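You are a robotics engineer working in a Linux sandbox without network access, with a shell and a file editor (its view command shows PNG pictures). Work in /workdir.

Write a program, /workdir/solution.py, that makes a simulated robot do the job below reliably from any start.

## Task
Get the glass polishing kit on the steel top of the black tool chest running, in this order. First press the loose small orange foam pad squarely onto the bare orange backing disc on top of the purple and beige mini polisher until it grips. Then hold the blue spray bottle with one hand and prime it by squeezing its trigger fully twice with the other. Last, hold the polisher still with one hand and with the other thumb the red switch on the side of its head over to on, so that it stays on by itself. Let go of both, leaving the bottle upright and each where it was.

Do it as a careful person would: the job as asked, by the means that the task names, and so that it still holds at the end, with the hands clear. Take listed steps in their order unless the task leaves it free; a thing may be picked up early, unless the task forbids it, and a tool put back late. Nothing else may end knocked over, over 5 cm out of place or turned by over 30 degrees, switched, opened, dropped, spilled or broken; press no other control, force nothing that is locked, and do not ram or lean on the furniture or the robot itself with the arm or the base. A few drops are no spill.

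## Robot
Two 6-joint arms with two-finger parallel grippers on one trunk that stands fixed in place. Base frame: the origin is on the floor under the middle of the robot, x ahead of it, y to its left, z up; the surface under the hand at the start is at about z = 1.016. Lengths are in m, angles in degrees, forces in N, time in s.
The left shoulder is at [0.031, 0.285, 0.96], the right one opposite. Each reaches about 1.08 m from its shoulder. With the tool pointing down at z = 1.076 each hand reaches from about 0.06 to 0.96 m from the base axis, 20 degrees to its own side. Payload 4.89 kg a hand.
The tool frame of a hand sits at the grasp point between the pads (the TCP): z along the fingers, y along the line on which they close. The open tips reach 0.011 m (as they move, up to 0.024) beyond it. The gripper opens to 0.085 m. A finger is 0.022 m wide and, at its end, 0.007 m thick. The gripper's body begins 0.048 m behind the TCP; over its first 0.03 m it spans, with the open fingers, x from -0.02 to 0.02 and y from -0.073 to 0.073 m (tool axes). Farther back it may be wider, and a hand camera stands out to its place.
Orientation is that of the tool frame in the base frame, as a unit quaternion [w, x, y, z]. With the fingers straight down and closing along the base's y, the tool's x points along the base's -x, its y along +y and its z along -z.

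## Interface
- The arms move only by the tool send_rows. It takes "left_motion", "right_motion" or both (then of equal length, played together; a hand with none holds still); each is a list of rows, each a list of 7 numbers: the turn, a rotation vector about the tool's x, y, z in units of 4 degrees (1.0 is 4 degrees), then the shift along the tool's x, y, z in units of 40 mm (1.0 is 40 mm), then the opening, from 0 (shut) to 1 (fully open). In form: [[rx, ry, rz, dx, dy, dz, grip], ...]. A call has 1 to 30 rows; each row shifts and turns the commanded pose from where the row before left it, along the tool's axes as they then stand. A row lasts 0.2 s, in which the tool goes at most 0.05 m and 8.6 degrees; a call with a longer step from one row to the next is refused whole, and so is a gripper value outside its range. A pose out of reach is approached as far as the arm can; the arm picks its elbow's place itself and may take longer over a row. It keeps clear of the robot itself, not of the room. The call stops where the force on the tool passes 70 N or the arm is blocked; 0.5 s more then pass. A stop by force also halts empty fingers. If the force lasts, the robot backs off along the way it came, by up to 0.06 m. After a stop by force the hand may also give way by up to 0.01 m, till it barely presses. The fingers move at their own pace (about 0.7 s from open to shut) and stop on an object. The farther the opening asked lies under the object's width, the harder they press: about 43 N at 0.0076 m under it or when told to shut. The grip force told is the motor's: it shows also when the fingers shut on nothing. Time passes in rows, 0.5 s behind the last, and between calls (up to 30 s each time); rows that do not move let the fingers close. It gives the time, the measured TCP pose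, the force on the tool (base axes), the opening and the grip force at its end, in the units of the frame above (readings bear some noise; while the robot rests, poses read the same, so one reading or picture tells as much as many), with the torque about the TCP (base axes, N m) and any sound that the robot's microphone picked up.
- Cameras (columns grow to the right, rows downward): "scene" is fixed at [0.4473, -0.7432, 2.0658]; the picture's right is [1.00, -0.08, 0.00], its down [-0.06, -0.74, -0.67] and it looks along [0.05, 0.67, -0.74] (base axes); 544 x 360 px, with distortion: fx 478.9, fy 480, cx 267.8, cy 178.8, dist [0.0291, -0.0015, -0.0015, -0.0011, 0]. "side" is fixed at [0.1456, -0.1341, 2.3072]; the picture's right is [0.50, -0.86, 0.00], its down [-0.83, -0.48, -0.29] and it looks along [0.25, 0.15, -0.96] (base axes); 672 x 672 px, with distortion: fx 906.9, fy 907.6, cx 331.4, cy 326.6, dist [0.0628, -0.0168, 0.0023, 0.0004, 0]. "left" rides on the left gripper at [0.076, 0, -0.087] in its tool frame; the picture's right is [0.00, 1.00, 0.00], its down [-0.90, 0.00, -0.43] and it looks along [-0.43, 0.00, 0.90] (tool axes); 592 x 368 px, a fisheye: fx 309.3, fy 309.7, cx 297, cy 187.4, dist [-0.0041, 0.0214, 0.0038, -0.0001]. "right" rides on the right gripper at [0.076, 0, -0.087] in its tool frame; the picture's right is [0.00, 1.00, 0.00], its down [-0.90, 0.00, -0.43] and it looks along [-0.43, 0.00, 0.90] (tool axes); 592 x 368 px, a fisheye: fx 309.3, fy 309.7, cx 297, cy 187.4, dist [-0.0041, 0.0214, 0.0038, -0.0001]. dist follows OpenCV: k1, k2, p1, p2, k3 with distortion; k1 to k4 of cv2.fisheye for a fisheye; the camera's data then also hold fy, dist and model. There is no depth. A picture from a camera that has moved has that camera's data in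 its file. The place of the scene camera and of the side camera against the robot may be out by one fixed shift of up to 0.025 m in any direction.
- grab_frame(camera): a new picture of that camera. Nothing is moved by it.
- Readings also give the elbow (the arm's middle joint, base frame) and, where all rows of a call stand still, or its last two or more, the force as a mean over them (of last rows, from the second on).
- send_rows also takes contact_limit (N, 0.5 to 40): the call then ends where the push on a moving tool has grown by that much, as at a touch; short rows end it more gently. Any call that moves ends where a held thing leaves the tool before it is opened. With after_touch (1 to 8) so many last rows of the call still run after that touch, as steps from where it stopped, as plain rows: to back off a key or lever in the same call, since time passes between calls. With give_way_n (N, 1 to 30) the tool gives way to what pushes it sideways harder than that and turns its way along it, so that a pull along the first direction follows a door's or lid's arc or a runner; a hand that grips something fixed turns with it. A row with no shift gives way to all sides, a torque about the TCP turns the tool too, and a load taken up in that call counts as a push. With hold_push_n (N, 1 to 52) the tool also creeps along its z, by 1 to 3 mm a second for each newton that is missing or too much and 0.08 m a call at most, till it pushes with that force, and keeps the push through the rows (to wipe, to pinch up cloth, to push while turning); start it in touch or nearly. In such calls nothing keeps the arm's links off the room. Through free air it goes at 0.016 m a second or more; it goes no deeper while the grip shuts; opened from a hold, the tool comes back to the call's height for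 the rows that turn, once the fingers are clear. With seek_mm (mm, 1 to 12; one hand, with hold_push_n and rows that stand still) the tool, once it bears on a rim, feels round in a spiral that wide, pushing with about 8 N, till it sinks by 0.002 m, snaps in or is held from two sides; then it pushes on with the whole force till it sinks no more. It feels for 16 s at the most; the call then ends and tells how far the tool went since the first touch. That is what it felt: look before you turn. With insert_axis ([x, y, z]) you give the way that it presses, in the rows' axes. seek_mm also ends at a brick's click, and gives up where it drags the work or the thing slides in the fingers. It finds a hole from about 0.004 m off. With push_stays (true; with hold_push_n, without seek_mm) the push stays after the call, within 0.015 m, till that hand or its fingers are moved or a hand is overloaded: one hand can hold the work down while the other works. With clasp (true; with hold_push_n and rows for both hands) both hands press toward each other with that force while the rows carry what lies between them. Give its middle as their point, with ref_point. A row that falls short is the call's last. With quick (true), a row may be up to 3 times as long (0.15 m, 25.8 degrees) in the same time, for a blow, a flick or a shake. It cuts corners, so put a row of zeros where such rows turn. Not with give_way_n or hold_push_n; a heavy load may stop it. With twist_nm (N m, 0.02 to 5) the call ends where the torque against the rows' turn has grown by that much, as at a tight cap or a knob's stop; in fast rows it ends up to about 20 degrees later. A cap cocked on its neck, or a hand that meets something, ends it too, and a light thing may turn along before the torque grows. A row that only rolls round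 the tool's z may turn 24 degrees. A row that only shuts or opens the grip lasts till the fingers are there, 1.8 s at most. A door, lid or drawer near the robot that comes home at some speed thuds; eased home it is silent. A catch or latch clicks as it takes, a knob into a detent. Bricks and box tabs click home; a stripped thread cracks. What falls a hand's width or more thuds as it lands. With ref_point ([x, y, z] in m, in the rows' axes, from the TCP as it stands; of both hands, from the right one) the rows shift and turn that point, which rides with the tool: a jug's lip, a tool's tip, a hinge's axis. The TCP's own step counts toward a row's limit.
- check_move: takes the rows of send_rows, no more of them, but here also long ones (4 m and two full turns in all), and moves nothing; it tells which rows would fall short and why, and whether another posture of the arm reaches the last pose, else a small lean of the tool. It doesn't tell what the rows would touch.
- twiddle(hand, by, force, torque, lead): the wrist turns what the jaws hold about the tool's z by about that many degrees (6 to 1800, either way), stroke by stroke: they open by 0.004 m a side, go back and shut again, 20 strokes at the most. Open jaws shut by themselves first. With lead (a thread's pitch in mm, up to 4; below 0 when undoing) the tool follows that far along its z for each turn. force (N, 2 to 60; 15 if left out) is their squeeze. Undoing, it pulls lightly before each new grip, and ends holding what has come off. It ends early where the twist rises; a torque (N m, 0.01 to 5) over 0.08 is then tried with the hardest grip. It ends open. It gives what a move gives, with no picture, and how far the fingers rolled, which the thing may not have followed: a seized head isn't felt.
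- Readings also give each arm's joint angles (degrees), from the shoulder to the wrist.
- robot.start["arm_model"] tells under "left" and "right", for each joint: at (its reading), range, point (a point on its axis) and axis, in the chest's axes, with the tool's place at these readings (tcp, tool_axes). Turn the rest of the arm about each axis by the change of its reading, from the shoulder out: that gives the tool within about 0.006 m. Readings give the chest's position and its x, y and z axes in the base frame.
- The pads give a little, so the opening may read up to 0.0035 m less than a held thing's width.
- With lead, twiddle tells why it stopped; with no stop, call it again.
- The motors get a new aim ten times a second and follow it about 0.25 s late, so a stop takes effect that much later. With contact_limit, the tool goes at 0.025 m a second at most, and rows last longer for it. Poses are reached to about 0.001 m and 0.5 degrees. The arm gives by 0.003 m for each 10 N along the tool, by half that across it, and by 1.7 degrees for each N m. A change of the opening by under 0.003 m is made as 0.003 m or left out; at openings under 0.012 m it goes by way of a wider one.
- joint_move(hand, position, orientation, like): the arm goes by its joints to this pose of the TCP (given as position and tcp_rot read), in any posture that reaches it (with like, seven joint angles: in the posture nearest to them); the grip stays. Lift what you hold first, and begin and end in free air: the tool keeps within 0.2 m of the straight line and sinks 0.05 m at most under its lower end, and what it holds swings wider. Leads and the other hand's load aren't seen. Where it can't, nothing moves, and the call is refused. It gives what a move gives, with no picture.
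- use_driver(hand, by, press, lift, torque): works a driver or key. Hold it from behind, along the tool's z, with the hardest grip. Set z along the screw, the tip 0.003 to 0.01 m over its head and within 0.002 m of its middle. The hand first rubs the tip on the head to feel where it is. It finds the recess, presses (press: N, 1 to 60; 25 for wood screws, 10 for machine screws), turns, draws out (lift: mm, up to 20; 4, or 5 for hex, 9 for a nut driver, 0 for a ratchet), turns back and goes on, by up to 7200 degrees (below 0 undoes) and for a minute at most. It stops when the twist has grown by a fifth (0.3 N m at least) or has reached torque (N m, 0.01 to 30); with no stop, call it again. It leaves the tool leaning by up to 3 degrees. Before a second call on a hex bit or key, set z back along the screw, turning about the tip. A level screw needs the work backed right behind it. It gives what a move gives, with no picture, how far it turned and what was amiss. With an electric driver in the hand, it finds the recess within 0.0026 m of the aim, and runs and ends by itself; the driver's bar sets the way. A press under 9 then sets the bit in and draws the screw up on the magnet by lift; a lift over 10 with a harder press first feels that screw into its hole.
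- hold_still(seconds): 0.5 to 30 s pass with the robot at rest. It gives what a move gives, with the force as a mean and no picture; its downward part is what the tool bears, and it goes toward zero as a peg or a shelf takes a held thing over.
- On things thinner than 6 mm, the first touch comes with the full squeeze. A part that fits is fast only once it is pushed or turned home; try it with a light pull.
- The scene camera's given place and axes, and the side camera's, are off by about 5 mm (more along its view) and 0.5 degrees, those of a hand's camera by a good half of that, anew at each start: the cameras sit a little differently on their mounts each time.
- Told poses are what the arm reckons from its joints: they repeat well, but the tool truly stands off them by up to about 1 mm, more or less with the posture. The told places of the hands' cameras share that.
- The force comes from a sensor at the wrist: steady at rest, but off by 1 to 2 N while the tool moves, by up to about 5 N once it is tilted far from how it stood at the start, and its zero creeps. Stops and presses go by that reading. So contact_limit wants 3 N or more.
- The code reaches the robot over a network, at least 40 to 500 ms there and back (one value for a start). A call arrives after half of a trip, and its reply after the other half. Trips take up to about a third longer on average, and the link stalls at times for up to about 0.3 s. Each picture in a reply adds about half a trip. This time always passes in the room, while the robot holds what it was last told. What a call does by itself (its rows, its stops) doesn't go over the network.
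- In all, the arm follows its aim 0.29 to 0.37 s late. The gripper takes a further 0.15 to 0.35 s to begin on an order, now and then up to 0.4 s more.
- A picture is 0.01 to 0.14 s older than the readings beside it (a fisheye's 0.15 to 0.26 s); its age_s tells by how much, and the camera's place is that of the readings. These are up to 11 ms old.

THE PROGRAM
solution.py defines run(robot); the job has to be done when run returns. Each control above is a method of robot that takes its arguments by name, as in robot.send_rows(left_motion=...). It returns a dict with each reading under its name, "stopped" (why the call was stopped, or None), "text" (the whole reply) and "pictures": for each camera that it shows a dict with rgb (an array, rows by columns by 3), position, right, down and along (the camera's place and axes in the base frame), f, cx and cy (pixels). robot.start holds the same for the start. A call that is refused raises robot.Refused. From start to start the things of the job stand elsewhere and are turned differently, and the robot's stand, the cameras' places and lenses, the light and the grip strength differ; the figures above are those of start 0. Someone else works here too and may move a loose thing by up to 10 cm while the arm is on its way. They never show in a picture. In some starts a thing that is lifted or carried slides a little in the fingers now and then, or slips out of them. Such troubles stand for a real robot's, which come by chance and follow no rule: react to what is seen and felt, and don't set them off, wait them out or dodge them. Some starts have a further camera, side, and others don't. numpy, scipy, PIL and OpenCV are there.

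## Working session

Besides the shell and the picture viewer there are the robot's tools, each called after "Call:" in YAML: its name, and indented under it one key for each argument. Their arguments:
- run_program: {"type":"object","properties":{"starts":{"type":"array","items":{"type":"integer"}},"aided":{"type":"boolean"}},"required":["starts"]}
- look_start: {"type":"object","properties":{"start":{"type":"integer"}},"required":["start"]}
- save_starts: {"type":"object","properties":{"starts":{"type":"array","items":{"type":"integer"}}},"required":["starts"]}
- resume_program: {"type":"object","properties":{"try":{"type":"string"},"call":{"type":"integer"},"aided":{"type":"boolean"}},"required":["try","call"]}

Start 0 reads:
time_s: 0.0
left_position: [0.4284, 0.2036, 1.2559]
left_tcp_rot: [0.0, 0.0, 1.0, 0.0]
left_force: [0.0, 0.0, 0.0]
left_torque: [0.0, 0.0, 0.0]
left_width: 0.0852
left_finger_force: 0.0
left_joint angles: [12.1, -9.2, 0.0, 81.6, 72.4, 90.0, 12.1]
left_elbow: [-0.0079, 0.4269, 1.38]
right_position: [0.4188, -0.2218, 1.2557]
right_tcp_rot: [0.0, 0.0, 1.0, 0.0]
right_force: [0.0, 0.0, 0.0]
right_torque: [0.0, 0.0, 0.0]
right_width: 0.0852
right_finger_force: 0.0
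right_joint angles: [9.8, -11.6, 0.0, 83.5, 71.9, 90.0, 9.8]
right_elbow: [-0.0251, -0.4281, 1.3761]
chest position: [0.0001, -0.0, 0.9601]
chest axes: [[1.0, -0.0002, 0.0], [0.0002, 1.0, 0.0], [0.0, 0.0, 1.0]]
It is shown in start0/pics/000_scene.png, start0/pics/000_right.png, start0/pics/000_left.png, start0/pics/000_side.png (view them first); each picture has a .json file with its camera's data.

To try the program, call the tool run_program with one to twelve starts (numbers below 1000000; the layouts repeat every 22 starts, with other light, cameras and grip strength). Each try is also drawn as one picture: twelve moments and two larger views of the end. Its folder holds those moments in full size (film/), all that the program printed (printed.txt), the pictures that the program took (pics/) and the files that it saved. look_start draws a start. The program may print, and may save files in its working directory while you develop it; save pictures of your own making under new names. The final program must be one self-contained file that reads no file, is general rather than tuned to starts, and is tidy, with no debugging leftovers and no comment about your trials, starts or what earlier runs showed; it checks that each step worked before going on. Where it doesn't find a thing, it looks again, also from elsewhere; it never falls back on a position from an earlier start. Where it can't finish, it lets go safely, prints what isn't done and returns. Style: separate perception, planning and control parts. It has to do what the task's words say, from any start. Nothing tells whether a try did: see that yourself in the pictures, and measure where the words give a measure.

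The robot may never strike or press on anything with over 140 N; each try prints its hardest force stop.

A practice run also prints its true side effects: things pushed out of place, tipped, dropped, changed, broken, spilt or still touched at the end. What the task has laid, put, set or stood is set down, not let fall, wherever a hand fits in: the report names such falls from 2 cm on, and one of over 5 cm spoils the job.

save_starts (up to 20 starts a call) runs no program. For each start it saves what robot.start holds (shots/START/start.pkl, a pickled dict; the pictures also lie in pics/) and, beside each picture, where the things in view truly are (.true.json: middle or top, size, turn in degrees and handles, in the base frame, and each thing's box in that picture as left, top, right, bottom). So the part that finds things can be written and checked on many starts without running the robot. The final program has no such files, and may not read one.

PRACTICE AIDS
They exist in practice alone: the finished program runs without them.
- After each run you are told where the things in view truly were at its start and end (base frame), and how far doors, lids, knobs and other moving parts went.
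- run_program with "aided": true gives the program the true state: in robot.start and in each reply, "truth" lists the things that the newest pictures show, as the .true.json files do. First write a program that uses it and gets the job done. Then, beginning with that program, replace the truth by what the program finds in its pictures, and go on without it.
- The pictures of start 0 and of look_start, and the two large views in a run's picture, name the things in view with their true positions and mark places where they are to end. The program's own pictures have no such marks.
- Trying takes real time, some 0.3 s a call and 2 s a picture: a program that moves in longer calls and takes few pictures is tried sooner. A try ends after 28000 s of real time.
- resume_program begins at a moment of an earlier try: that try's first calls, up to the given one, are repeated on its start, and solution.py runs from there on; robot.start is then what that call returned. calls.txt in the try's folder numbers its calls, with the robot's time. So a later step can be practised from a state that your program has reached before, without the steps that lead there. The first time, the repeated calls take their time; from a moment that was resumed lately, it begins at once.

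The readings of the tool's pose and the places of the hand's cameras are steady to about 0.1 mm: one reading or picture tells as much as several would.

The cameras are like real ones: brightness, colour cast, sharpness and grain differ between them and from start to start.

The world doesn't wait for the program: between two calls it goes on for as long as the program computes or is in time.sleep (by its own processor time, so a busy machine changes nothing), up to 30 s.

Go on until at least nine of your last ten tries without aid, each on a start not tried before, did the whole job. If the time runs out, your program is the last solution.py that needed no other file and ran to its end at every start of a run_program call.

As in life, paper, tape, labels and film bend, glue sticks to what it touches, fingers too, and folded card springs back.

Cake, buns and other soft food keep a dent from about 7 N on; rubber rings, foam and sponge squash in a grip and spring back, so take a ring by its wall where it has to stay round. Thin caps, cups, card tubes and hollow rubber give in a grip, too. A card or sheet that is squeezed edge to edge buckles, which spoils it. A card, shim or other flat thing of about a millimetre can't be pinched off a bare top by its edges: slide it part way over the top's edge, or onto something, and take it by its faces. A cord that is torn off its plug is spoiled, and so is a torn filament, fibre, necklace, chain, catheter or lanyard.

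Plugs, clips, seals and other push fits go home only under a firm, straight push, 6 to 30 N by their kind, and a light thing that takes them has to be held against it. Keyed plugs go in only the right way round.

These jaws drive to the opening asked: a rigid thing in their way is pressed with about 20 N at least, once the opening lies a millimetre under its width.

```bash
cd /workdir; ls -laR . | head -60; for f in start0/pics/*.json; do echo $f; cat $f; echo; done; nproc; free -g; python3 -V; pip list 2>/dev/null
```

```text
.:
total 16
drwxr-xr-x  4 agent agent 4096 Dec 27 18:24 .
drwxr-xr-x 22 root  root  4096 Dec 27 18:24 ..
drwxr-xr-x  2 agent agent 4096 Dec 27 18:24 pics
drwxr-xr-x  3 agent agent 4096 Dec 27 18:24 start0

./pics:
total 8
drwxr-xr-x 2 agent agent 4096 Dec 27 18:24 .
drwxr-xr-x 4 agent agent 4096 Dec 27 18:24 ..

./start0:
total 12
drwxr-xr-x 3 agent agent 4096 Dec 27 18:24 .
drwxr-xr-x 4 agent agent 4096 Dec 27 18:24 ..
drwxr-xr-x 2 agent agent 4096 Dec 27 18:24 pics

./start0/pics:
total 1840
drwxr-xr-x 2 agent agent   4096 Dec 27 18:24 .
drwxr-xr-x 3 agent agent   4096 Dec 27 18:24 ..
-rw-r--r-- 1 agent agent    270 Jan  1  1970 000_left.json
-rw-r--r-- 1 agent agent 399354 Jan  1  1970 000_left.png
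-rw-r--r-- 1 agent agent    273 Jan  1  1970 000_right.json
-rw-r--r-- 1 agent agent 381420 Jan  1  1970 000_right.png
-rw-r--r-- 1 agent agent    278 Jan  1  1970 000_scene.json
-rw-r--r-- 1 agent agent 316753 Jan  1  1970 000_scene.png
-rw-r--r-- 1 agent agent    277 Jan  1  1970 000_side.json
-rw-r--r-- 1 agent agent 751665 Jan  1  1970 000_side.png
start0/pics/000_left.json
{"position": [0.3523, 0.2039, 1.343], "right": [0.002, 1.0, 0.0003], "down": [0.9023, -0.002, 0.4309], "along": [0.4309, -0.0005, -0.9023], "f": 309.3, "cx": 297.0, "cy": 187.4, "fy": 309.7, "dist": [-0.0041, 0.0214, 0.0038, -0.0001], "model": "fisheye", "age_s": 0.218}
start0/pics/000_right.json
{"position": [0.3413, -0.2224, 1.3422], "right": [0.0017, 1.0, 0.0012], "down": [0.9029, -0.0021, 0.4299], "along": [0.4299, 0.0003, -0.9029], "f": 309.3, "cx": 297.0, "cy": 187.4, "fy": 309.7, "dist": [-0.0041, 0.0214, 0.0038, -0.0001], "model": "fisheye", "age_s": 0.215}
start0/pics/000_scene.json
{"position": [0.4473, -0.7432, 2.0658], "right": [0.9971, -0.0763, 0.0], "down": [-0.0564, -0.7365, -0.674], "along": [0.0514, 0.6721, -0.7387], "f": 478.9, "cx": 267.8, "cy": 178.8, "fy": 480.0, "dist": [0.0291, -0.0015, -0.0015, -0.0011, 0], "model": "radial", "age_s": 0.069}
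start0/pics/000_side.json
{"position": [0.1456, -0.1341, 2.3072], "right": [0.5027, -0.8645, 0.0], "down": [-0.8269, -0.4809, -0.2914], "along": [0.2519, 0.1465, -0.9566], "f": 906.9, "cx": 331.4, "cy": 326.6, "fy": 907.6, "dist": [0.0628, -0.0168, 0.0023, 0.0004, 0], "model": "radial", "age_s": 0.107}
2
               total        used        free      shared  buff/cache   available
Mem:               3           0           3           0           0           3
Swap:              0           0           0
Python 3.13.15
```

View /workdir/start0/pics/000_scene.png

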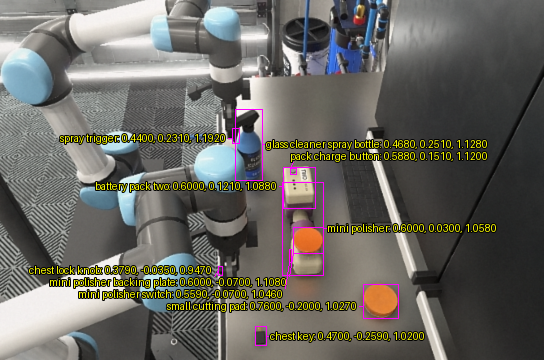

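View /workdir/start0/pics/000_side.png

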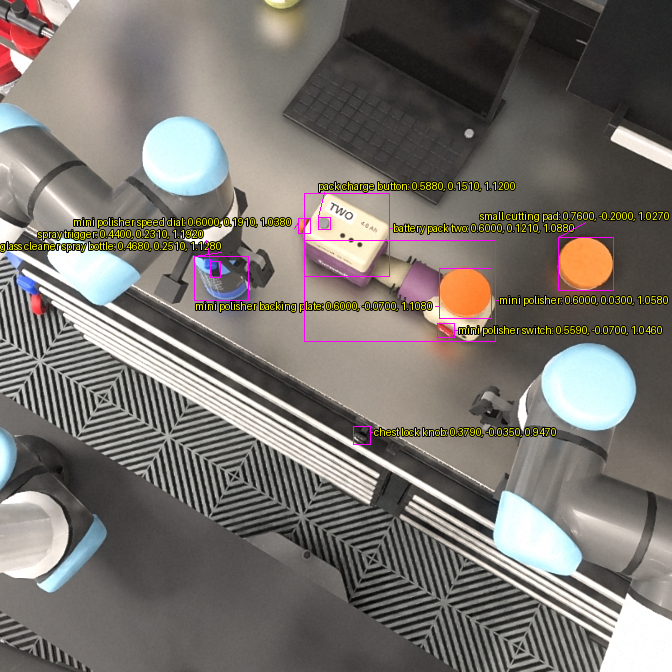

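View /workdir/start0/pics/000_left.png

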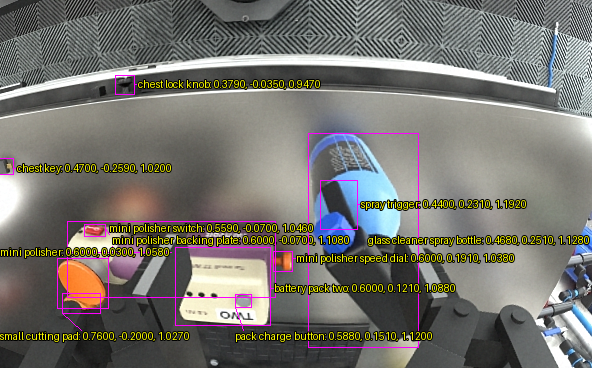

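View /workdir/start0/pics/000_right.png

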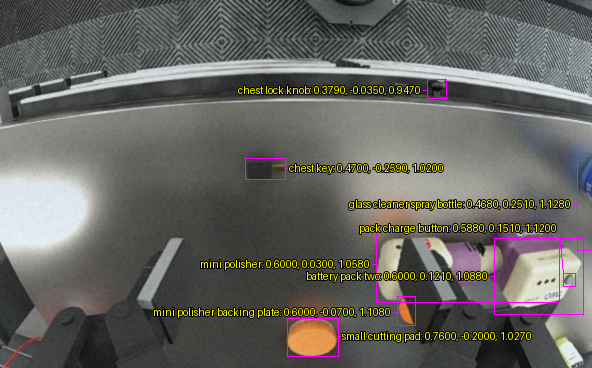

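Call:
save_starts:
  starts: [0,1,2,3,4,5,6,7,8,9,10,11,12,13,14,15,16,17,18,19]

```text
shots/0: start.pkl, pics/000_scene.true.json, pics/000_right.true.json, pics/000_left.true.json, pics/000_side.true.json
shots/1: start.pkl, pics/000_scene.true.json, pics/000_right.true.json, pics/000_left.true.json, pics/000_side.true.json
shots/2: start.pkl, pics/000_scene.true.json, pics/000_right.true.json, pics/000_left.true.json, pics/000_side.true.json
shots/3: start.pkl, pics/000_scene.true.json, pics/000_right.true.json, pics/000_left.true.json, pics/000_side.true.json
shots/4: start.pkl, pics/000_scene.true.json, pics/000_right.true.json, pics/000_left.true.json, pics/000_side.true.json
shots/5: start.pkl, pics/000_scene.true.json, pics/000_right.true.json, pics/000_left.true.json, pics/000_side.true.json
shots/6: start.pkl, pics/000_scene.true.json, pics/000_right.true.json, pics/000_left.true.json, pics/000_side.true.json
shots/7: start.pkl, pics/000_scene.true.json, pics/000_right.true.json, pics/000_left.true.json, pics/000_side.true.json
shots/8: start.pkl, pics/000_scene.true.json, pics/000_right.true.json, pics/000_left.true.json, pics/000_side.true.json
shots/9: start.pkl, pics/000_scene.true.json, pics/000_right.true.json, pics/000_left.true.json, pics/000_side.true.json
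shots/10: start.pkl, pics/000_scene.true.json, pics/000_right.true.json, pics/000_left.true.json, pics/000_side.true.json
shots/11: start.pkl, pics/000_scene.true.json, pics/000_right.true.json, pics/000_left.true.json, pics/000_side.true.json
shots/12: start.pkl, pics/000_scene.true.json, pics/000_right.true.json, pics/000_left.true.json, pics/000_side.true.json
shots/13: start.pkl, pics/000_scene.true.json, pics/000_right.true.json, pics/000_left.true.json, pics/000_side.true.json
shots/14: start.pkl, pics/000_scene.true.json, pics/000_right.true.json, pics/000_left.true.json, pics/000_side.true.json
shots/15: start.pkl, pics/000_scene.true.json, pics/000_right.true.json, pics/000_left.true.json, pics/000_side.true.json
shots/16: start.pkl, pics/000_scene.true.json, pics/000_right.true.json, pics/000_left.true.json, pics/000_side.true.json
shots/17: start.pkl, pics/000_scene.true.json, pics/000_right.true.json, pics/000_left.true.json, pics/000_side.true.json
shots/18: start.pkl, pics/000_scene.true.json, pics/000_right.true.json, pics/000_left.true.json, pics/000_side.true.json
shots/19: start.pkl, pics/000_scene.true.json, pics/000_right.true.json, pics/000_left.true.json, pics/000_side.true.json
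```

```bash
cd /workdir; ls shots shots/0 shots/0/pics; cat shots/0/pics/*side*.true.json; python3 -c "
import numpy, scipy, cv2, PIL; print(numpy.__version__, scipy.__version__, cv2.__version__, PIL.__version__)"
```

```text
shots:
0
1
10
11
12
13
14
15
16
17
18
19
2
3
4
5
6
7
8
9

shots/0:
pics
start.pkl

shots/0/pics:
000_left.json
000_left.png
000_left.true.json
000_right.json
000_right.png
000_right.true.json
000_scene.json
000_scene.png
000_scene.true.json
000_side.json
000_side.png
000_side.true.json
{"time_s": 0.0, "things": [{"name": "mini polisher backing plate", "centre": [0.6, -0.07, 1.108], "moves": "turns", "axis": [0.0, 0.0, 1.0], "pivot": [0.6, -0.07, 1.101], "now": 0.0, "shut_open": [0.0, 360.0], "box": [439, 268, 491, 318]}, {"name": "glass cleaner spray bottle", "centre": [0.468, 0.251, 1.128], "size": [0.085, 0.07, 0.224], "yaw": 35.0, "tilt": 0, "foot_top_z": [1.016, 1.24], "box": [194, 256, 248, 300]}, {"name": "spray trigger", "centre": [0.44, 0.231, 1.192], "handles": [[0.437, 0.229, 1.182]], "moves": "turns", "axis": [0.57, -0.82, 0.0], "pivot": [0.446, 0.235, 1.216], "now": -0.0, "shut_open": [0.0, 18.0], "box": [210, 261, 220, 277]}, {"name": "mini polisher", "centre": [0.6, 0.03, 1.058], "size": [0.291, 0.076, 0.084], "yaw": -90.0, "tilt": 0, "foot_top_z": [1.016, 1.1], "handles": [[0.6, -0.008, 1.047]], "box": [304, 240, 495, 341]}, {"name": "mini polisher switch", "centre": [0.559, -0.07, 1.046], "handles": [[0.555, -0.078, 1.046]], "moves": "turns", "axis": [0.0, 0.0, 1.0], "pivot": [0.561, -0.07, 1.046], "now": -7.0, "shut_open": [-7.0, 7.0], "box": [437, 323, 454, 337]}, {"name": "pack charge button", "centre": [0.588, 0.151, 1.12], "handles": [[0.588, 0.151, 1.123]], "moves": "slides", "axis": [0.0, 0.0, -1.0], "now": -0.0, "shut_open":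 [0.0, 0.003], "box": [318, 217, 330, 229]}, {"name": "chest key", "centre": [0.47, -0.259, 1.02], "size": [0.008, 0.024, 0.043], "yaw": -90.0, "tilt": 90, "foot_top_z": [1.016, 1.024]}, {"name": "battery pack two", "centre": [0.6, 0.121, 1.088], "size": [0.104, 0.074, 0.056], "yaw": -90.0, "tilt": 0, "foot_top_z": [1.06, 1.116], "box": [304, 193, 389, 276]}, {"name": "mini polisher speed dial", "centre": [0.6, 0.191, 1.038], "handles": [[0.6, 0.194, 1.038]], "moves": "turns", "axis": [0.0, -1.0, 0.0], "pivot": [0.6, 0.176, 1.038], "now": 0.0, "shut_open": [0.0, 135.0], "box": [298, 218, 310, 233]}, {"name": "chest lock knob", "centre": [0.379, -0.035, 0.947], "handles": [[0.376, -0.035, 0.947]], "moves": "turns", "axis": [1.0, 0.0, 0.0], "pivot": [0.394, -0.035, 0.947], "now": 0.0, "shut_open": [0.0, 90.0], "box": [353, 426, 370, 444]}, {"name": "small cutting pad", "centre": [0.76, -0.2, 1.027], "size": [0.077, 0.075, 0.023], "yaw": -90.0, "tilt": 0, "foot_top_z": [1.016, 1.039], "box": [558, 237, 613, 290]}]}2.3.5 1.16.1 4.12.0 12.3.0
```

Call:
save_starts:
  starts: [20,21]

```text
shots/20: start.pkl, pics/000_scene.true.json, pics/000_right.true.json, pics/000_left.true.json, pics/000_side.true.json
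shots/21: start.pkl, pics/000_scene.true.json, pics/000_right.true.json, pics/000_left.true.json, pics/000_side.true.json
```

```bash
cd /workdir; cat > tools_list.py <<'E'
import pickle, json, glob, numpy as np
for s in range(22):
    d=pickle.load(open(f'shots/{s}/start.pkl','rb'))
    th={}
    for f in glob.glob(f'shots/{s}/pics/*.true.json'):
        for t in json.load(open(f))['things']: th[t['name']]=t
    print(s, list(d['pictures']), d['left_position'], d['right_position'], d['chest position'])
    for n in sorted(th):
        t=th[n]
        if n in('chest lock knob','pack charge button','mini polisher speed dial','battery pack two'): continue
        print('    ',n,t['centre'],t.get('yaw'),t.get('size'),t.get('foot_top_z'), t.get('handles'), t.get('now'))
print(d.keys()); print(d['text']); print(d['arm_model']); print({k:v for k,v in d['pictures']['left'].items() if k!='rgb'})
E
python3 tools_list.py
```

```text
0 ['scene', 'right', 'left', 'side'] [0.4284, 0.2036, 1.2559] [0.4188, -0.2218, 1.2557] [0.0001, -0.0, 0.9601]
     chest key [0.47, -0.259, 1.02] -90.0 [0.008, 0.024, 0.043] [1.016, 1.024] None None
     glass cleaner spray bottle [0.468, 0.251, 1.128] 35.0 [0.085, 0.07, 0.224] [1.016, 1.24] None None
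     mini polisher [0.6, 0.03, 1.058] -90.0 [0.291, 0.076, 0.084] [1.016, 1.1] [[0.6, -0.008, 1.047]] None
     mini polisher backing plate [0.6, -0.07, 1.108] None None None None 0.0
     mini polisher switch [0.559, -0.07, 1.046] None None None [[0.555, -0.078, 1.046]] -7.0
     small cutting pad [0.76, -0.2, 1.027] -90.0 [0.077, 0.075, 0.023] [1.016, 1.039] None None
     spray trigger [0.44, 0.231, 1.192] None None None [[0.437, 0.229, 1.182]] -0.0
1 ['scene', 'right', 'left', 'side'] [0.4284, 0.2044, 1.2554] [0.3519, -0.1649, 1.3088] [-0.0004, -0.0002, 0.9601]
     chest key [0.57, -0.258, 1.02] -90.0 [0.008, 0.024, 0.043] [1.016, 1.024] None None
     glass cleaner spray bottle [0.735, 0.361, 1.128] 92.0 [0.085, 0.07, 0.224] [1.016, 1.24] None None
     mini polisher [0.7, 0.031, 1.058] -90.0 [0.291, 0.076, 0.084] [1.016, 1.1] [[0.7, -0.008, 1.047]] None
     mini polisher backing plate [0.7, -0.07, 1.108] None None None None 0.0
     mini polisher switch [0.659, -0.07, 1.046] None None None [[0.655, -0.078, 1.046]] -7.0
     spray trigger [0.737, 0.326, 1.192] None None None [[0.737, 0.323, 1.182]] -0.0
2 ['scene', 'right', 'left', 'side'] [0.3525, 0.1624, 1.3352] [0.4344, -0.1905, 1.2554] [-0.0001, -0.0, 0.9598]
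     chest key [0.52, -0.209, 1.02] -90.0 [0.008, 0.024, 0.043] [1.016, 1.024] None None
     glass cleaner spray bottle [0.552, 0.28, 1.128] 105.0 [0.085, 0.07, 0.224] [1.016, 1.24] None None
     mini polisher [0.65, 0.08, 1.058] -90.0 [0.291, 0.076, 0.084] [1.016, 1.1] [[0.65, 0.042, 1.047]] None
     mini polisher backing plate [0.65, -0.02, 1.108] None None None None 0.0
     mini polisher switch [0.609, -0.02, 1.046] None None None [[0.605, -0.028, 1.046]] -7.0
     small cutting pad [0.81, -0.15, 1.027] -90.0 [0.077, 0.075, 0.023] [1.016, 1.039] None None
     spray trigger [0.561, 0.246, 1.192] None None None [[0.562, 0.243, 1.182]] -0.0
3 ['scene', 'right', 'left', 'side'] [0.3824, 0.0648, 1.3206] [0.4058, -0.2453, 1.2828] [-0.0001, -0.0001, 0.96]
     chest key [0.52, -0.308, 1.02] -90.0 [0.008, 0.024, 0.043] [1.016, 1.024] None None
     glass cleaner spray bottle [0.505, 0.156, 1.128] 50.0 [0.085, 0.07, 0.224] [1.016, 1.24] None None
     mini polisher [0.65, -0.019, 1.058] -90.0 [0.291, 0.076, 0.084] [1.016, 1.1] [[0.65, -0.058, 1.047]] None
     mini polisher backing plate [0.65, -0.12, 1.108] None None None None 0.0
     mini polisher switch [0.609, -0.12, 1.046] None None None [[0.605, -0.128, 1.046]] -7.0
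     spray trigger [0.483, 0.13, 1.192] None None None [[0.481, 0.128, 1.182]] -0.0
4 ['scene', 'right', 'left', 'side'] [0.4364, 0.1845, 1.2562] [0.3553, -0.1562, 1.3105] [-0.0001, 0.0, 0.9599]
     chest key [0.47, -0.258, 1.02] -90.0 [0.008, 0.024, 0.043] [1.016, 1.024] None None
     glass cleaner spray bottle [0.432, 0.165, 1.128] 107.0 [0.085, 0.07, 0.224] [1.016, 1.24] None None
     mini polisher [0.6, 0.031, 1.058] -90.0 [0.291, 0.076, 0.084] [1.016, 1.1] [[0.6, -0.008, 1.047]] None
     mini polisher backing plate [0.6, -0.07, 1.108] None None None None 0.0
     mini polisher switch [0.559, -0.07, 1.046] None None None [[0.555, -0.078, 1.046]] -7.0
     spray trigger [0.442, 0.132, 1.192] None None None [[0.443, 0.129, 1.182]] -0.0
5 ['scene', 'right', 'left', 'side'] [0.3743, 0.1039, 1.2898] [0.3524, -0.163, 1.3405] [-0.0002, -0.0001, 0.9601]
     chest key [0.47, -0.259, 1.02] -90.0 [0.008, 0.024, 0.043] [1.016, 1.024] None None
     glass cleaner spray bottle [0.469, 0.202, 1.128] 47.0 [0.085, 0.07, 0.224] [1.016, 1.24] None None
     mini polisher [0.6, 0.03, 1.058] -90.0 [0.291, 0.076, 0.084] [1.016, 1.1] [[0.6, -0.008, 1.047]] None
     mini polisher backing plate [0.6, -0.07, 1.108] None None None None 0.0
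     mini polisher switch [0.559, -0.07, 1.046] None None None [[0.555, -0.078, 1.046]] -7.0
     spray trigger [0.446, 0.177, 1.192] None None None [[0.443, 0.175, 1.182]] -0.0
6 ['scene', 'right', 'left', 'side'] [0.358, 0.1493, 1.3152] [0.3511, -0.1651, 1.3075] [-0.0001, -0.0001, 0.96]
     chest key [0.57, -0.208, 1.02] -90.0 [0.008, 0.024, 0.043] [1.016, 1.024] None None
     glass cleaner spray bottle [0.593, 0.212, 1.128] 65.0 [0.085, 0.07, 0.224] [1.016, 1.24] None None
     mini polisher [0.7, 0.081, 1.058] -90.0 [0.291, 0.076, 0.084] [1.016, 1.1] [[0.7, 0.042, 1.047]] None
     mini polisher backing plate [0.7, -0.02, 1.108] None None None None 0.0
     mini polisher switch [0.659, -0.02, 1.046] None None None [[0.655, -0.028, 1.046]] -7.0
     spray trigger [0.578, 0.181, 1.192] None None None [[0.577, 0.178, 1.182]] -0.0
7 ['scene', 'right', 'left', 'side'] [0.374, 0.104, 1.2562] [0.3386, -0.1911, 1.3189] [0.0001, -0.0, 0.9601]
     chest key [0.52, -0.308, 1.02] -90.0 [0.008, 0.024, 0.043] [1.016, 1.024] None None
     glass cleaner spray bottle [0.589, 0.264, 1.128] 89.0 [0.085, 0.07, 0.224] [1.016, 1.24] None None
     mini polisher [0.65, -0.019, 1.058] -90.0 [0.291, 0.076, 0.084] [1.016, 1.1] [[0.65, -0.058, 1.047]] None
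     mini polisher backing plate [0.65, -0.12, 1.108] None None None None 0.0
     mini polisher switch [0.609, -0.12, 1.046] None None None [[0.605, -0.128, 1.046]] -7.0
     spray trigger [0.589, 0.229, 1.192] None None None [[0.589, 0.226, 1.182]] -0.0
8 ['scene', 'right', 'left', 'side'] [0.3726, 0.109, 1.3191] [0.3161, -0.2248, 1.3566] [-0.0001, 0.0001, 0.96]
     chest key [0.52, -0.308, 1.02] -90.0 [0.008, 0.024, 0.043] [1.016, 1.024] None None
     glass cleaner spray bottle [0.537, 0.179, 1.128] 80.0 [0.085, 0.07, 0.224] [1.016, 1.24] None None
     mini polisher [0.65, -0.019, 1.058] -90.0 [0.291, 0.076, 0.084] [1.016, 1.1] [[0.65, -0.058, 1.047]] None
     mini polisher backing plate [0.65, -0.12, 1.108] None None None None 0.0
     mini polisher switch [0.609, -0.12, 1.046] None None None [[0.605, -0.128, 1.046]] -7.0
     spray trigger [0.531, 0.145, 1.192] None None None [[0.53, 0.141, 1.182]] -0.0
9 ['scene', 'right', 'left', 'side'] [0.3633, 0.1362, 1.3199] [0.4129, -0.233, 1.2557] [0.0, -0.0001, 0.96]
     chest key [0.52, -0.259, 1.02] -90.0 [0.008, 0.024, 0.043] [1.016, 1.024] None None
     glass cleaner spray bottle [0.611, 0.355, 1.128] 89.0 [0.085, 0.07, 0.224] [1.016, 1.24] None None
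     mini polisher [0.65, 0.03, 1.058] -90.0 [0.291, 0.076, 0.084] [1.016, 1.1] [[0.65, -0.008, 1.047]] None
     mini polisher backing plate [0.65, -0.07, 1.108] None None None None 0.0
     mini polisher switch [0.609, -0.07, 1.046] None None None [[0.605, -0.078, 1.046]] -7.0
     spray trigger [0.61, 0.321, 1.192] None None None [[0.61, 0.318, 1.182]] -0.0
10 ['scene', 'right', 'left', 'side'] [0.3669, 0.1257, 1.2559] [0.353, -0.162, 1.2859] [0.0001, 0.0001, 0.9599]
     chest key [0.52, -0.308, 1.02] -90.0 [0.008, 0.024, 0.043] [1.016, 1.024] None None
     glass cleaner spray bottle [0.513, 0.216, 1.128] 57.0 [0.085, 0.07, 0.224] [1.016, 1.24] None None
     mini polisher [0.65, -0.019, 1.058] -90.0 [0.291, 0.076, 0.084] [1.016, 1.1] [[0.65, -0.058, 1.047]] None
     mini polisher backing plate [0.65, -0.12, 1.108] None None None None 0.0
     mini polisher switch [0.609, -0.12, 1.046] None None None [[0.605, -0.128, 1.046]] -7.0
     spray trigger [0.494, 0.187, 1.192] None None None [[0.492, 0.184, 1.182]] -0.0
11 ['scene', 'right', 'left', 'side'] [0.3626, 0.1386, 1.3221] [0.3342, -0.1967, 1.3115] [-0.0001, 0.0, 0.9599]
     chest key [0.47, -0.258, 1.02] -90.0 [0.008, 0.024, 0.043] [1.016, 1.024] None None
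     glass cleaner spray bottle [0.429, 0.228, 1.128] 93.0 [0.085, 0.07, 0.224] [1.016, 1.24] None None
     mini polisher [0.6, 0.031, 1.058] -90.0 [0.291, 0.076, 0.084] [1.016, 1.1] [[0.6, -0.008, 1.047]] None
     mini polisher backing plate [0.6, -0.07, 1.108] None None None None 0.0
     mini polisher switch [0.559, -0.07, 1.046] None None None [[0.555, -0.078, 1.046]] -7.0
     spray trigger [0.431, 0.193, 1.192] None None None [[0.431, 0.19, 1.182]] -0.0
12 ['scene', 'right', 'left', 'side'] [0.3773, 0.0875, 1.2553] [0.4848, -0.2816, 1.2559] [-0.0002, 0.0001, 0.9602]
     chest key [0.52, -0.308, 1.02] -90.0 [0.008, 0.024, 0.043] [1.016, 1.024] None None
     glass cleaner spray bottle [0.618, 0.308, 1.128] 76.0 [0.085, 0.07, 0.224] [1.016, 1.24] None None
     mini polisher [0.65, -0.019, 1.058] -90.0 [0.291, 0.076, 0.084] [1.016, 1.1] [[0.65, -0.058, 1.047]] None
     mini polisher backing plate [0.65, -0.12, 1.108] None None None None 0.0
     mini polisher switch [0.609, -0.12, 1.046] None None None [[0.605, -0.128, 1.046]] -7.0
     small cutting pad [0.81, -0.25, 1.027] -90.0 [0.077, 0.075, 0.023] [1.016, 1.039] None None
     spray trigger [0.61, 0.274, 1.192] None None None [[0.609, 0.271, 1.182]] -0.0
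13 ['scene', 'right', 'left', 'side'] [0.434, 0.1911, 1.2563] [0.3999, -0.2548, 1.2883] [-0.0002, -0.0, 0.96]
     chest key [0.57, -0.258, 1.02] -90.0 [0.008, 0.024, 0.043] [1.016, 1.024] None None
     glass cleaner spray bottle [0.601, 0.128, 1.128] 102.0 [0.085, 0.07, 0.224] [1.016, 1.24] None None
     mini polisher [0.7, 0.031, 1.058] -90.0 [0.291, 0.076, 0.084] [1.016, 1.1] [[0.7, -0.008, 1.047]] None
     mini polisher backing plate [0.7, -0.07, 1.108] None None None None 0.0
     mini polisher switch [0.659, -0.07, 1.046] None None None [[0.655, -0.078, 1.046]] -7.0
     spray trigger [0.608, 0.094, 1.192] None None None [[0.608, 0.091, 1.182]] -0.0
14 ['scene', 'right', 'left', 'side'] [0.3738, 0.1042, 1.256] [0.3328, -0.2001, 1.3038] [-0.0001, -0.0001, 0.9598]
     chest key [0.57, -0.258, 1.02] -90.0 [0.008, 0.024, 0.043] [1.016, 1.024] None None
     glass cleaner spray bottle [0.608, 0.13, 1.128] 100.0 [0.085, 0.07, 0.224] [1.016, 1.24] None None
     mini polisher [0.7, 0.031, 1.058] -90.0 [0.291, 0.076, 0.084] [1.016, 1.1] [[0.7, -0.008, 1.047]] None
     mini polisher backing plate [0.7, -0.07, 1.108] None None None None 0.0
     mini polisher switch [0.659, -0.07, 1.046] None None None [[0.655, -0.078, 1.046]] -7.0
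     spray trigger [0.614, 0.096, 1.192] None None None [[0.615, 0.092, 1.182]] -0.0
15 ['scene', 'right', 'left', 'side'] [0.3742, 0.1026, 1.3212] [0.4266, -0.2052, 1.2559] [-0.0, -0.0002, 0.96]
     chest key [0.57, -0.309, 1.02] -90.0 [0.008, 0.024, 0.043] [1.016, 1.024] None None
     glass cleaner spray bottle [0.584, 0.221, 1.128] 72.0 [0.085, 0.07, 0.224] [1.016, 1.24] None None
     mini polisher [0.7, -0.02, 1.058] -90.0 [0.291, 0.076, 0.084] [1.016, 1.1] [[0.7, -0.058, 1.047]] None
     mini polisher backing plate [0.7, -0.12, 1.108] None None None None 0.0
     mini polisher switch [0.659, -0.12, 1.046] None None None [[0.655, -0.128, 1.046]] -7.0
     spray trigger [0.573, 0.188, 1.192] None None None [[0.572, 0.185, 1.182]] -0.0
16 ['scene', 'right', 'left', 'side'] [0.3597, 0.1453, 1.3326] [0.3689, -0.1206, 1.3264] [-0.0, 0.0, 0.9599]
     chest key [0.47, -0.209, 1.02] -90.0 [0.008, 0.024, 0.043] [1.016, 1.024] None None
     glass cleaner spray bottle [0.468, 0.28, 1.128] 55.0 [0.085, 0.07, 0.224] [1.016, 1.24] None None
     mini polisher [0.6, 0.08, 1.058] -90.0 [0.291, 0.076, 0.084] [1.016, 1.1] [[0.6, 0.042, 1.047]] None
     mini polisher backing plate [0.6, -0.02, 1.108] None None None None 0.0
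     mini polisher switch [0.559, -0.02, 1.046] None None None [[0.555, -0.028, 1.046]] -7.0
     spray trigger [0.448, 0.252, 1.192] None None None [[0.446, 0.249, 1.182]] -0.0
17 ['scene', 'right', 'left', 'side'] [0.3519, 0.164, 1.3218] [0.4209, -0.2187, 1.2556] [-0.0001, 0.0, 0.96]
     chest key [0.52, -0.259, 1.02] -90.0 [0.008, 0.024, 0.043] [1.016, 1.024] None None
     glass cleaner spray bottle [0.587, 0.269, 1.128] 78.0 [0.085, 0.07, 0.224] [1.016, 1.24] None None
     mini polisher [0.65, 0.03, 1.058] -90.0 [0.291, 0.076, 0.084] [1.016, 1.1] [[0.65, -0.008, 1.047]] None
     mini polisher backing plate [0.65, -0.07, 1.108] None None None None 0.0
     mini polisher switch [0.609, -0.07, 1.046] None None None [[0.605, -0.078, 1.046]] -7.0
     spray trigger [0.58, 0.235, 1.192] None None None [[0.58, 0.232, 1.182]] -0.0
18 ['scene', 'right', 'left', 'side'] [0.3727, 0.1048, 1.3076] [0.3513, -0.1642, 1.3038] [0.0001, 0.0001, 0.9601]
     chest key [0.57, -0.258, 1.02] -90.0 [0.008, 0.024, 0.043] [1.016, 1.024] None None
     glass cleaner spray bottle [0.651, 0.283, 1.128] 99.0 [0.085, 0.07, 0.224] [1.016, 1.24] None None
     mini polisher [0.7, 0.031, 1.058] -90.0 [0.291, 0.076, 0.084] [1.016, 1.1] [[0.7, -0.008, 1.047]] None
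     mini polisher backing plate [0.7, -0.07, 1.108] None None None None 0.0
     mini polisher switch [0.659, -0.07, 1.046] None None None [[0.655, -0.078, 1.046]] -7.0
     spray trigger [0.657, 0.249, 1.192] None None None [[0.657, 0.245, 1.182]] -0.0
19 ['scene', 'right', 'left', 'side'] [0.3711, 0.1128, 1.2559] [0.4353, -0.1885, 1.2566] [0.0001, -0.0001, 0.9599]
     chest key [0.52, -0.259, 1.02] -90.0 [0.008, 0.024, 0.043] [1.016, 1.024] None None
     glass cleaner spray bottle [0.515, 0.261, 1.128] 82.0 [0.085, 0.07, 0.224] [1.016, 1.24] None None
     mini polisher [0.65, 0.03, 1.058] -90.0 [0.291, 0.076, 0.084] [1.016, 1.1] [[0.65, -0.008, 1.047]] None
     mini polisher backing plate [0.65, -0.07, 1.108] None None None None 0.0
     mini polisher switch [0.609, -0.07, 1.046] None None None [[0.605, -0.078, 1.046]] -7.0
     small cutting pad [0.81, -0.2, 1.027] -90.0 [0.077, 0.075, 0.023] [1.016, 1.039] None None
     spray trigger [0.51, 0.227, 1.192] None None None [[0.51, 0.224, 1.182]] -0.0
20 ['scene', 'right', 'left', 'side'] [0.4363, 0.1872, 1.2558] [0.4842, -0.2825, 1.2556] [-0.0001, 0.0002, 0.9599]
     chest key [0.52, -0.258, 1.02] -90.0 [0.008, 0.024, 0.043] [1.016, 1.024] None None
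     glass cleaner spray bottle [0.514, 0.188, 1.128] 48.0 [0.085, 0.07, 0.224] [1.016, 1.24] None None
     mini polisher [0.65, 0.031, 1.058] -90.0 [0.291, 0.076, 0.084] [1.016, 1.1] [[0.65, -0.008, 1.047]] None
     mini polisher backing plate [0.65, -0.07, 1.108] None None None None 0.0
     mini polisher switch [0.609, -0.07, 1.046] None None None [[0.605, -0.078, 1.046]] -7.0
     small cutting pad [0.81, -0.2, 1.027] -90.0 [0.077, 0.075, 0.023] [1.016, 1.039] None None
     spray trigger [0.491, 0.163, 1.192] None None None [[0.489, 0.16, 1.182]] -0.0
21 ['scene', 'right', 'left', 'side'] [0.3689, 0.1209, 1.2572] [0.3478, -0.171, 1.3251] [0.0, 0.0001, 0.9599]
     chest key [0.47, -0.258, 1.02] -90.0 [0.008, 0.024, 0.043] [1.016, 1.024] None None
     glass cleaner spray bottle [0.63, 0.324, 1.128] 104.0 [0.085, 0.07, 0.224] [1.016, 1.24] None None
     mini polisher [0.6, 0.031, 1.058] -90.0 [0.291, 0.076, 0.084] [1.016, 1.1] [[0.6, -0.008, 1.047]] None
     mini polisher backing plate [0.6, -0.07, 1.108] None None None None 0.0
     mini polisher switch [0.559, -0.07, 1.046] None None None [[0.555, -0.078, 1.046]] -7.0
     spray trigger [0.638, 0.29, 1.192] None None None [[0.639, 0.287, 1.182]] -0.0
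dict_keys(['stopped', 'text', 'time_s', 'left_position', 'left_tcp_rot', 'left_force', 'left_torque', 'left_width', 'left_finger_force', 'left_joint angles', 'left_elbow', 'right_position', 'right_tcp_rot', 'right_force', 'right_torque', 'right_width', 'right_finger_force', 'right_joint angles', 'right_elbow', 'chest position', 'chest axes', 'pictures', 'arm_model'])
time_s: 0.0
left_position: [0.3689, 0.1209, 1.2572]
left_tcp_rot: [0.002, -0.001, 1.0, -0.001]
left_force: [0.0, 0.0, 0.0]
left_torque: [0.0, 0.0, 0.0]
left_width: 0.0852
left_finger_force: 0.1
left_joint angles: [25.9, -8.9, 0.0, 81.3, 72.6, 90.0, 25.9]
left_elbow: [-0.003, 0.4429, 1.3801]
right_position: [0.3478, -0.171, 1.3251]
right_tcp_rot: [0.0, 0.0, 1.0, 0.001]
right_force: [0.0, 0.0, 0.0]
right_torque: [0.0, 0.0, 0.0]
right_width: 0.0852
right_finger_force: 0.1
right_joint angles: [20.1, -11.8, 0.0, 72.6, 60.8, 89.9, 20.1]
right_elbow: [-0.0242, -0.4431, 1.3759]
chest position: [0.0, 0.0001, 0.9599]
chest axes: [[1.0, 0.0, 0.0], [0.0, 1.0, 0.0], [0.0, 0.0, 1.0]]
{'left': {'at': [25.89, -8.95, 0.0, 81.3, 72.57, 90.0, 25.95], 'range': [[-170.0, 170.0], [-95.0, 112.0], [0.0, 0.0], [2.0, 164.0], [-66.0, 273.0], [-170.0, 170.0], [-175.0, 175.0]], 'point': [[0.06, 0.42, 0.0], [-0.0003, 0.2959, 0.0], [-0.0003, 0.2959, 0.0], [-0.0025, 0.4426, 0.4198], [0.3335, 0.2795, 0.5387], [0.278, 0.1652, 0.5387], [0.3684, 0.1214, 0.4391]], 'axis': [[0.0, 0.0, -1.0], [0.4367, 0.8996, 0.0], [0.0, 0.0, 0.0], [0.4367, 0.8996, 0.0], [-0.4367, -0.8996, 0.0], [0.8996, -0.4367, 0.0039], [-0.0035, 0.0017, 1.0]], 'slides': [False, False, False, False, False, False, False], 'tcp': [0.3689, 0.1211, 0.2971], 'tool_axes': [[-1.0, -0.0009, -0.0035], [-0.0009, 1.0, -0.0017], [0.0035, -0.0017, -1.0]]}, 'right': {'at': [20.14, -11.75, 0.0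, 72.58, 60.84, 89.89, 20.14], 'range': [[-170.0, 170.0], [-95.0, 112.0], [0.0, 0.0], [2.0, 164.0], [-66.0, 273.0], [-170.0, 170.0], [-175.0, 175.0]], 'point': [[0.06, -0.42, 0.0], [0.0125, -0.2904, 0.0], [0.0125, -0.2904, 0.0], [-0.0237, -0.4432, 0.4161], [0.2977, -0.3254, 0.6071], [0.254, -0.2062, 0.6071], [0.3478, -0.1715, 0.5072]], 'axis': [[0.0, 0.0, 1.0], [-0.3443, 0.9389, 0.0], [0.0, 0.0, 0.0], [-0.3443, 0.9389, 0.0], [0.3443, -0.9389, 0.0], [-0.9389, -0.3443, -0.0001], [-0.0005, 0.0018, -1.0]], 'slides': [False, False, False, False, False, False, False], 'tcp': [0.3477, -0.1713, 0.3651], 'tool_axes': [[-1.0, 0.0, 0.0005], [0.0, 1.0, 0.0018], [-0.0005, 0.0018, -1.0]]}}
{'position': array([0.2924, 0.1215, 1.3439]), 'right': array([-0.0023,  1.    , -0.0015]), 'down': array([0.9012, 0.0028, 0.4335]), 'along': array([ 4.335e-01, -4.000e-04, -9.012e-01]), 'f': 309.3, 'cx': 297.0, 'cy': 187.4, 'fy': 309.7, 'dist': array([-0.0041,  0.0214,  0.0038, -0.0001]), 'model': 'fisheye', 'age_s': 0.163}
```

```bash
cd /workdir; mkdir -p v; cat > mont.py <<'E'
import pickle, numpy as np, cv2
for cam in ['scene','side','left','right']:
    ims=[]
    for s in range(22):
        d=pickle.load(open(f'shots/{s}/start.pkl','rb'))
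        p=d['pictures'][cam]
        im=p['rgb'][:,:,::-1].copy()
        if cam in('scene','side'): print(s,cam,im.shape,p['position'],p['along'],p['f'])
        h,w=im.shape[:2]
        W,H=(480,320) if cam!='side' else (400,400)
        sc=min(W/w,H/h)
        im=cv2.resize(im,None,fx=sc,fy=sc,interpolation=cv2.INTER_AREA)
        c=np.zeros((H,W,3),np.uint8); c[:im.shape[0],:im.shape[1]]=im[:H,:W]
        cv2.putText(c,str(s),(5,20),0,0.7,(0,255,0),2)
        ims.append(c)
    ims+= [np.zeros_like(ims[0])]*2
    for k in range(2):
        cv2.imwrite(f'v/m_{cam}{k}.jpg',np.vstack([np.hstack(ims[k*12+r*4:k*12+r*4+4]) for r in range(3)]))
E
python3 mont.py
```

```text
0 scene (360, 544, 3) [ 0.4473 -0.7432  2.0658] [ 0.0514  0.6721 -0.7387] 478.9
1 scene (360, 544, 3) [ 0.3907 -0.4743  1.7871] [ 0.3535  0.6522 -0.6706] 478.9
2 scene (360, 544, 3) [0.0172 0.7964 1.8992] [ 0.4253 -0.6678 -0.6108] 478.9
3 scene (360, 544, 3) [0.6956 0.655  1.6241] [-0.2633 -0.8085 -0.5263] 478.9
4 scene (360, 544, 3) [ 0.5757 -0.4623  1.8595] [-0.0681  0.5376 -0.8405] 478.9
5 scene (360, 544, 3) [0.5487 0.6803 1.6743] [-0.1445 -0.7944 -0.5899] 478.9
6 scene (360, 544, 3) [ 0.5774 -0.501   1.759 ] [-0.005   0.6977 -0.7164] 478.9
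7 scene (360, 544, 3) [ 0.5137 -0.6193  1.7182] [ 0.0705  0.7649 -0.6402] 450.7
8 scene (360, 544, 3) [ 0.584  -0.4981  1.8509] [-0.1016  0.5582 -0.8235] 409.3
9 scene (360, 544, 3) [0.4696 0.7971 1.6156] [ 0.0524 -0.8525 -0.5201] 478.9
10 scene (360, 544, 3) [ 0.5758 -0.6324  1.726 ] [-0.0068  0.7532 -0.6578] 451.5
11 scene (360, 544, 3) [ 0.4261 -0.6512  1.6597] [ 0.1159  0.8214 -0.5585] 478.9
12 scene (360, 544, 3) [0.36   0.7098 1.6559] [ 0.2613 -0.7884 -0.5569] 478.9
13 scene (360, 544, 3) [ 0.5003 -0.4792  1.8167] [ 0.1287  0.5885 -0.7982] 478.9
14 scene (360, 544, 3) [ 0.4379 -0.6706  1.5846] [ 0.243   0.8521 -0.4636] 478.9
15 scene (360, 544, 3) [0.3801 0.5974 1.739 ] [ 0.1804 -0.7291 -0.6602] 478.9
16 scene (360, 544, 3) [0.4379 0.7299 1.7089] [-0.0183 -0.7849 -0.6193] 478.9
17 scene (360, 544, 3) [0.144  0.8848 1.8909] [ 0.37   -0.718  -0.5895] 478.9
18 scene (360, 544, 3) [ 0.6605 -0.4393  1.8524] [-0.1439  0.5439 -0.8267] 380.6
19 scene (360, 544, 3) [ 0.6004 -0.5452  1.7691] [-0.0732  0.6956 -0.7147] 423.2
20 scene (360, 544, 3) [0.5943 0.6533 1.6054] [-0.1556 -0.8239 -0.5449] 478.9
21 scene (360, 544, 3) [ 0.358  -0.4817  1.7985] [ 0.3665  0.6118 -0.7009] 478.9
0 side (672, 672, 3) [ 0.1456 -0.1341  2.3072] [ 0.2519  0.1465 -0.9566] 906.9
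1 side (672, 672, 3) [0.3381 0.1169 2.0128] [ 0.2798  0.0165 -0.9599] 799.3
2 side (672, 672, 3) [ 0.5223 -0.0043  1.9973] [ 0.0104  0.1408 -0.99  ] 802.2
3 side (672, 672, 3) [ 0.4701 -0.4767  2.276 ] [ 0.0531  0.3997 -0.9151] 906.9
4 side (672, 672, 3) [0.2519 0.0414 1.9897] [ 0.205  -0.0214 -0.9785] 799.8
5 side (672, 672, 3) [ 0.5639 -0.4305  2.2683] [-0.0631  0.3761 -0.9244] 906.9
6 side (672, 672, 3) [0.181  0.108  2.2575] [ 0.3547 -0.02   -0.9348] 906.9
7 side (672, 672, 3) [0.1098 0.1508 2.2922] [ 0.3835 -0.0763 -0.9204] 906.9
8 side (672, 672, 3) [ 0.246  -0.2778  2.2942] [ 0.236   0.2321 -0.9436] 906.9
9 side (672, 672, 3) [ 0.3405 -0.0243  2.0052] [ 0.2099  0.1313 -0.9689] 647.6
10 side (672, 672, 3) [ 0.2784 -0.1413  1.9818] [ 0.2857  0.1196 -0.9508] 800.7
11 side (672, 672, 3) [ 0.4483 -0.1046  2.0248] [-7.000e-04  1.827e-01 -9.832e-01] 784.4
12 side (672, 672, 3) [ 0.4514 -0.2022  2.0025] [ 0.1561  0.3086 -0.9383] 705.1
13 side (672, 672, 3) [0.5491 0.0789 1.963 ] [-0.0226 -0.129  -0.9914] 677.2
14 side (672, 672, 3) [ 0.3067 -0.0488  1.9328] [ 0.3419  0.0539 -0.9382] 906.9
15 side (672, 672, 3) [ 0.6173 -0.0978  2.0256] [-0.0551  0.1155 -0.9918] 632.3
16 side (672, 672, 3) [0.4689 0.0134 2.0213] [ 0.0145  0.1165 -0.9931] 797.8
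17 side (672, 672, 3) [ 0.5591 -0.2447  1.9628] [-0.0446  0.3491 -0.936 ] 759.5
18 side (672, 672, 3) [0.4626 0.1274 2.0156] [ 0.1575 -0.0527 -0.9861] 835.6
19 side (672, 672, 3) [ 0.4984 -0.0305  2.0302] [ 0.0438  0.1244 -0.9913] 707.8
20 side (672, 672, 3) [ 0.523  -0.3039  1.9435] [ 0.0126  0.4048 -0.9143] 791.6
21 side (672, 672, 3) [0.4378 0.0864 2.0417] [ 0.181  -0.0598 -0.9817] 648.0
```

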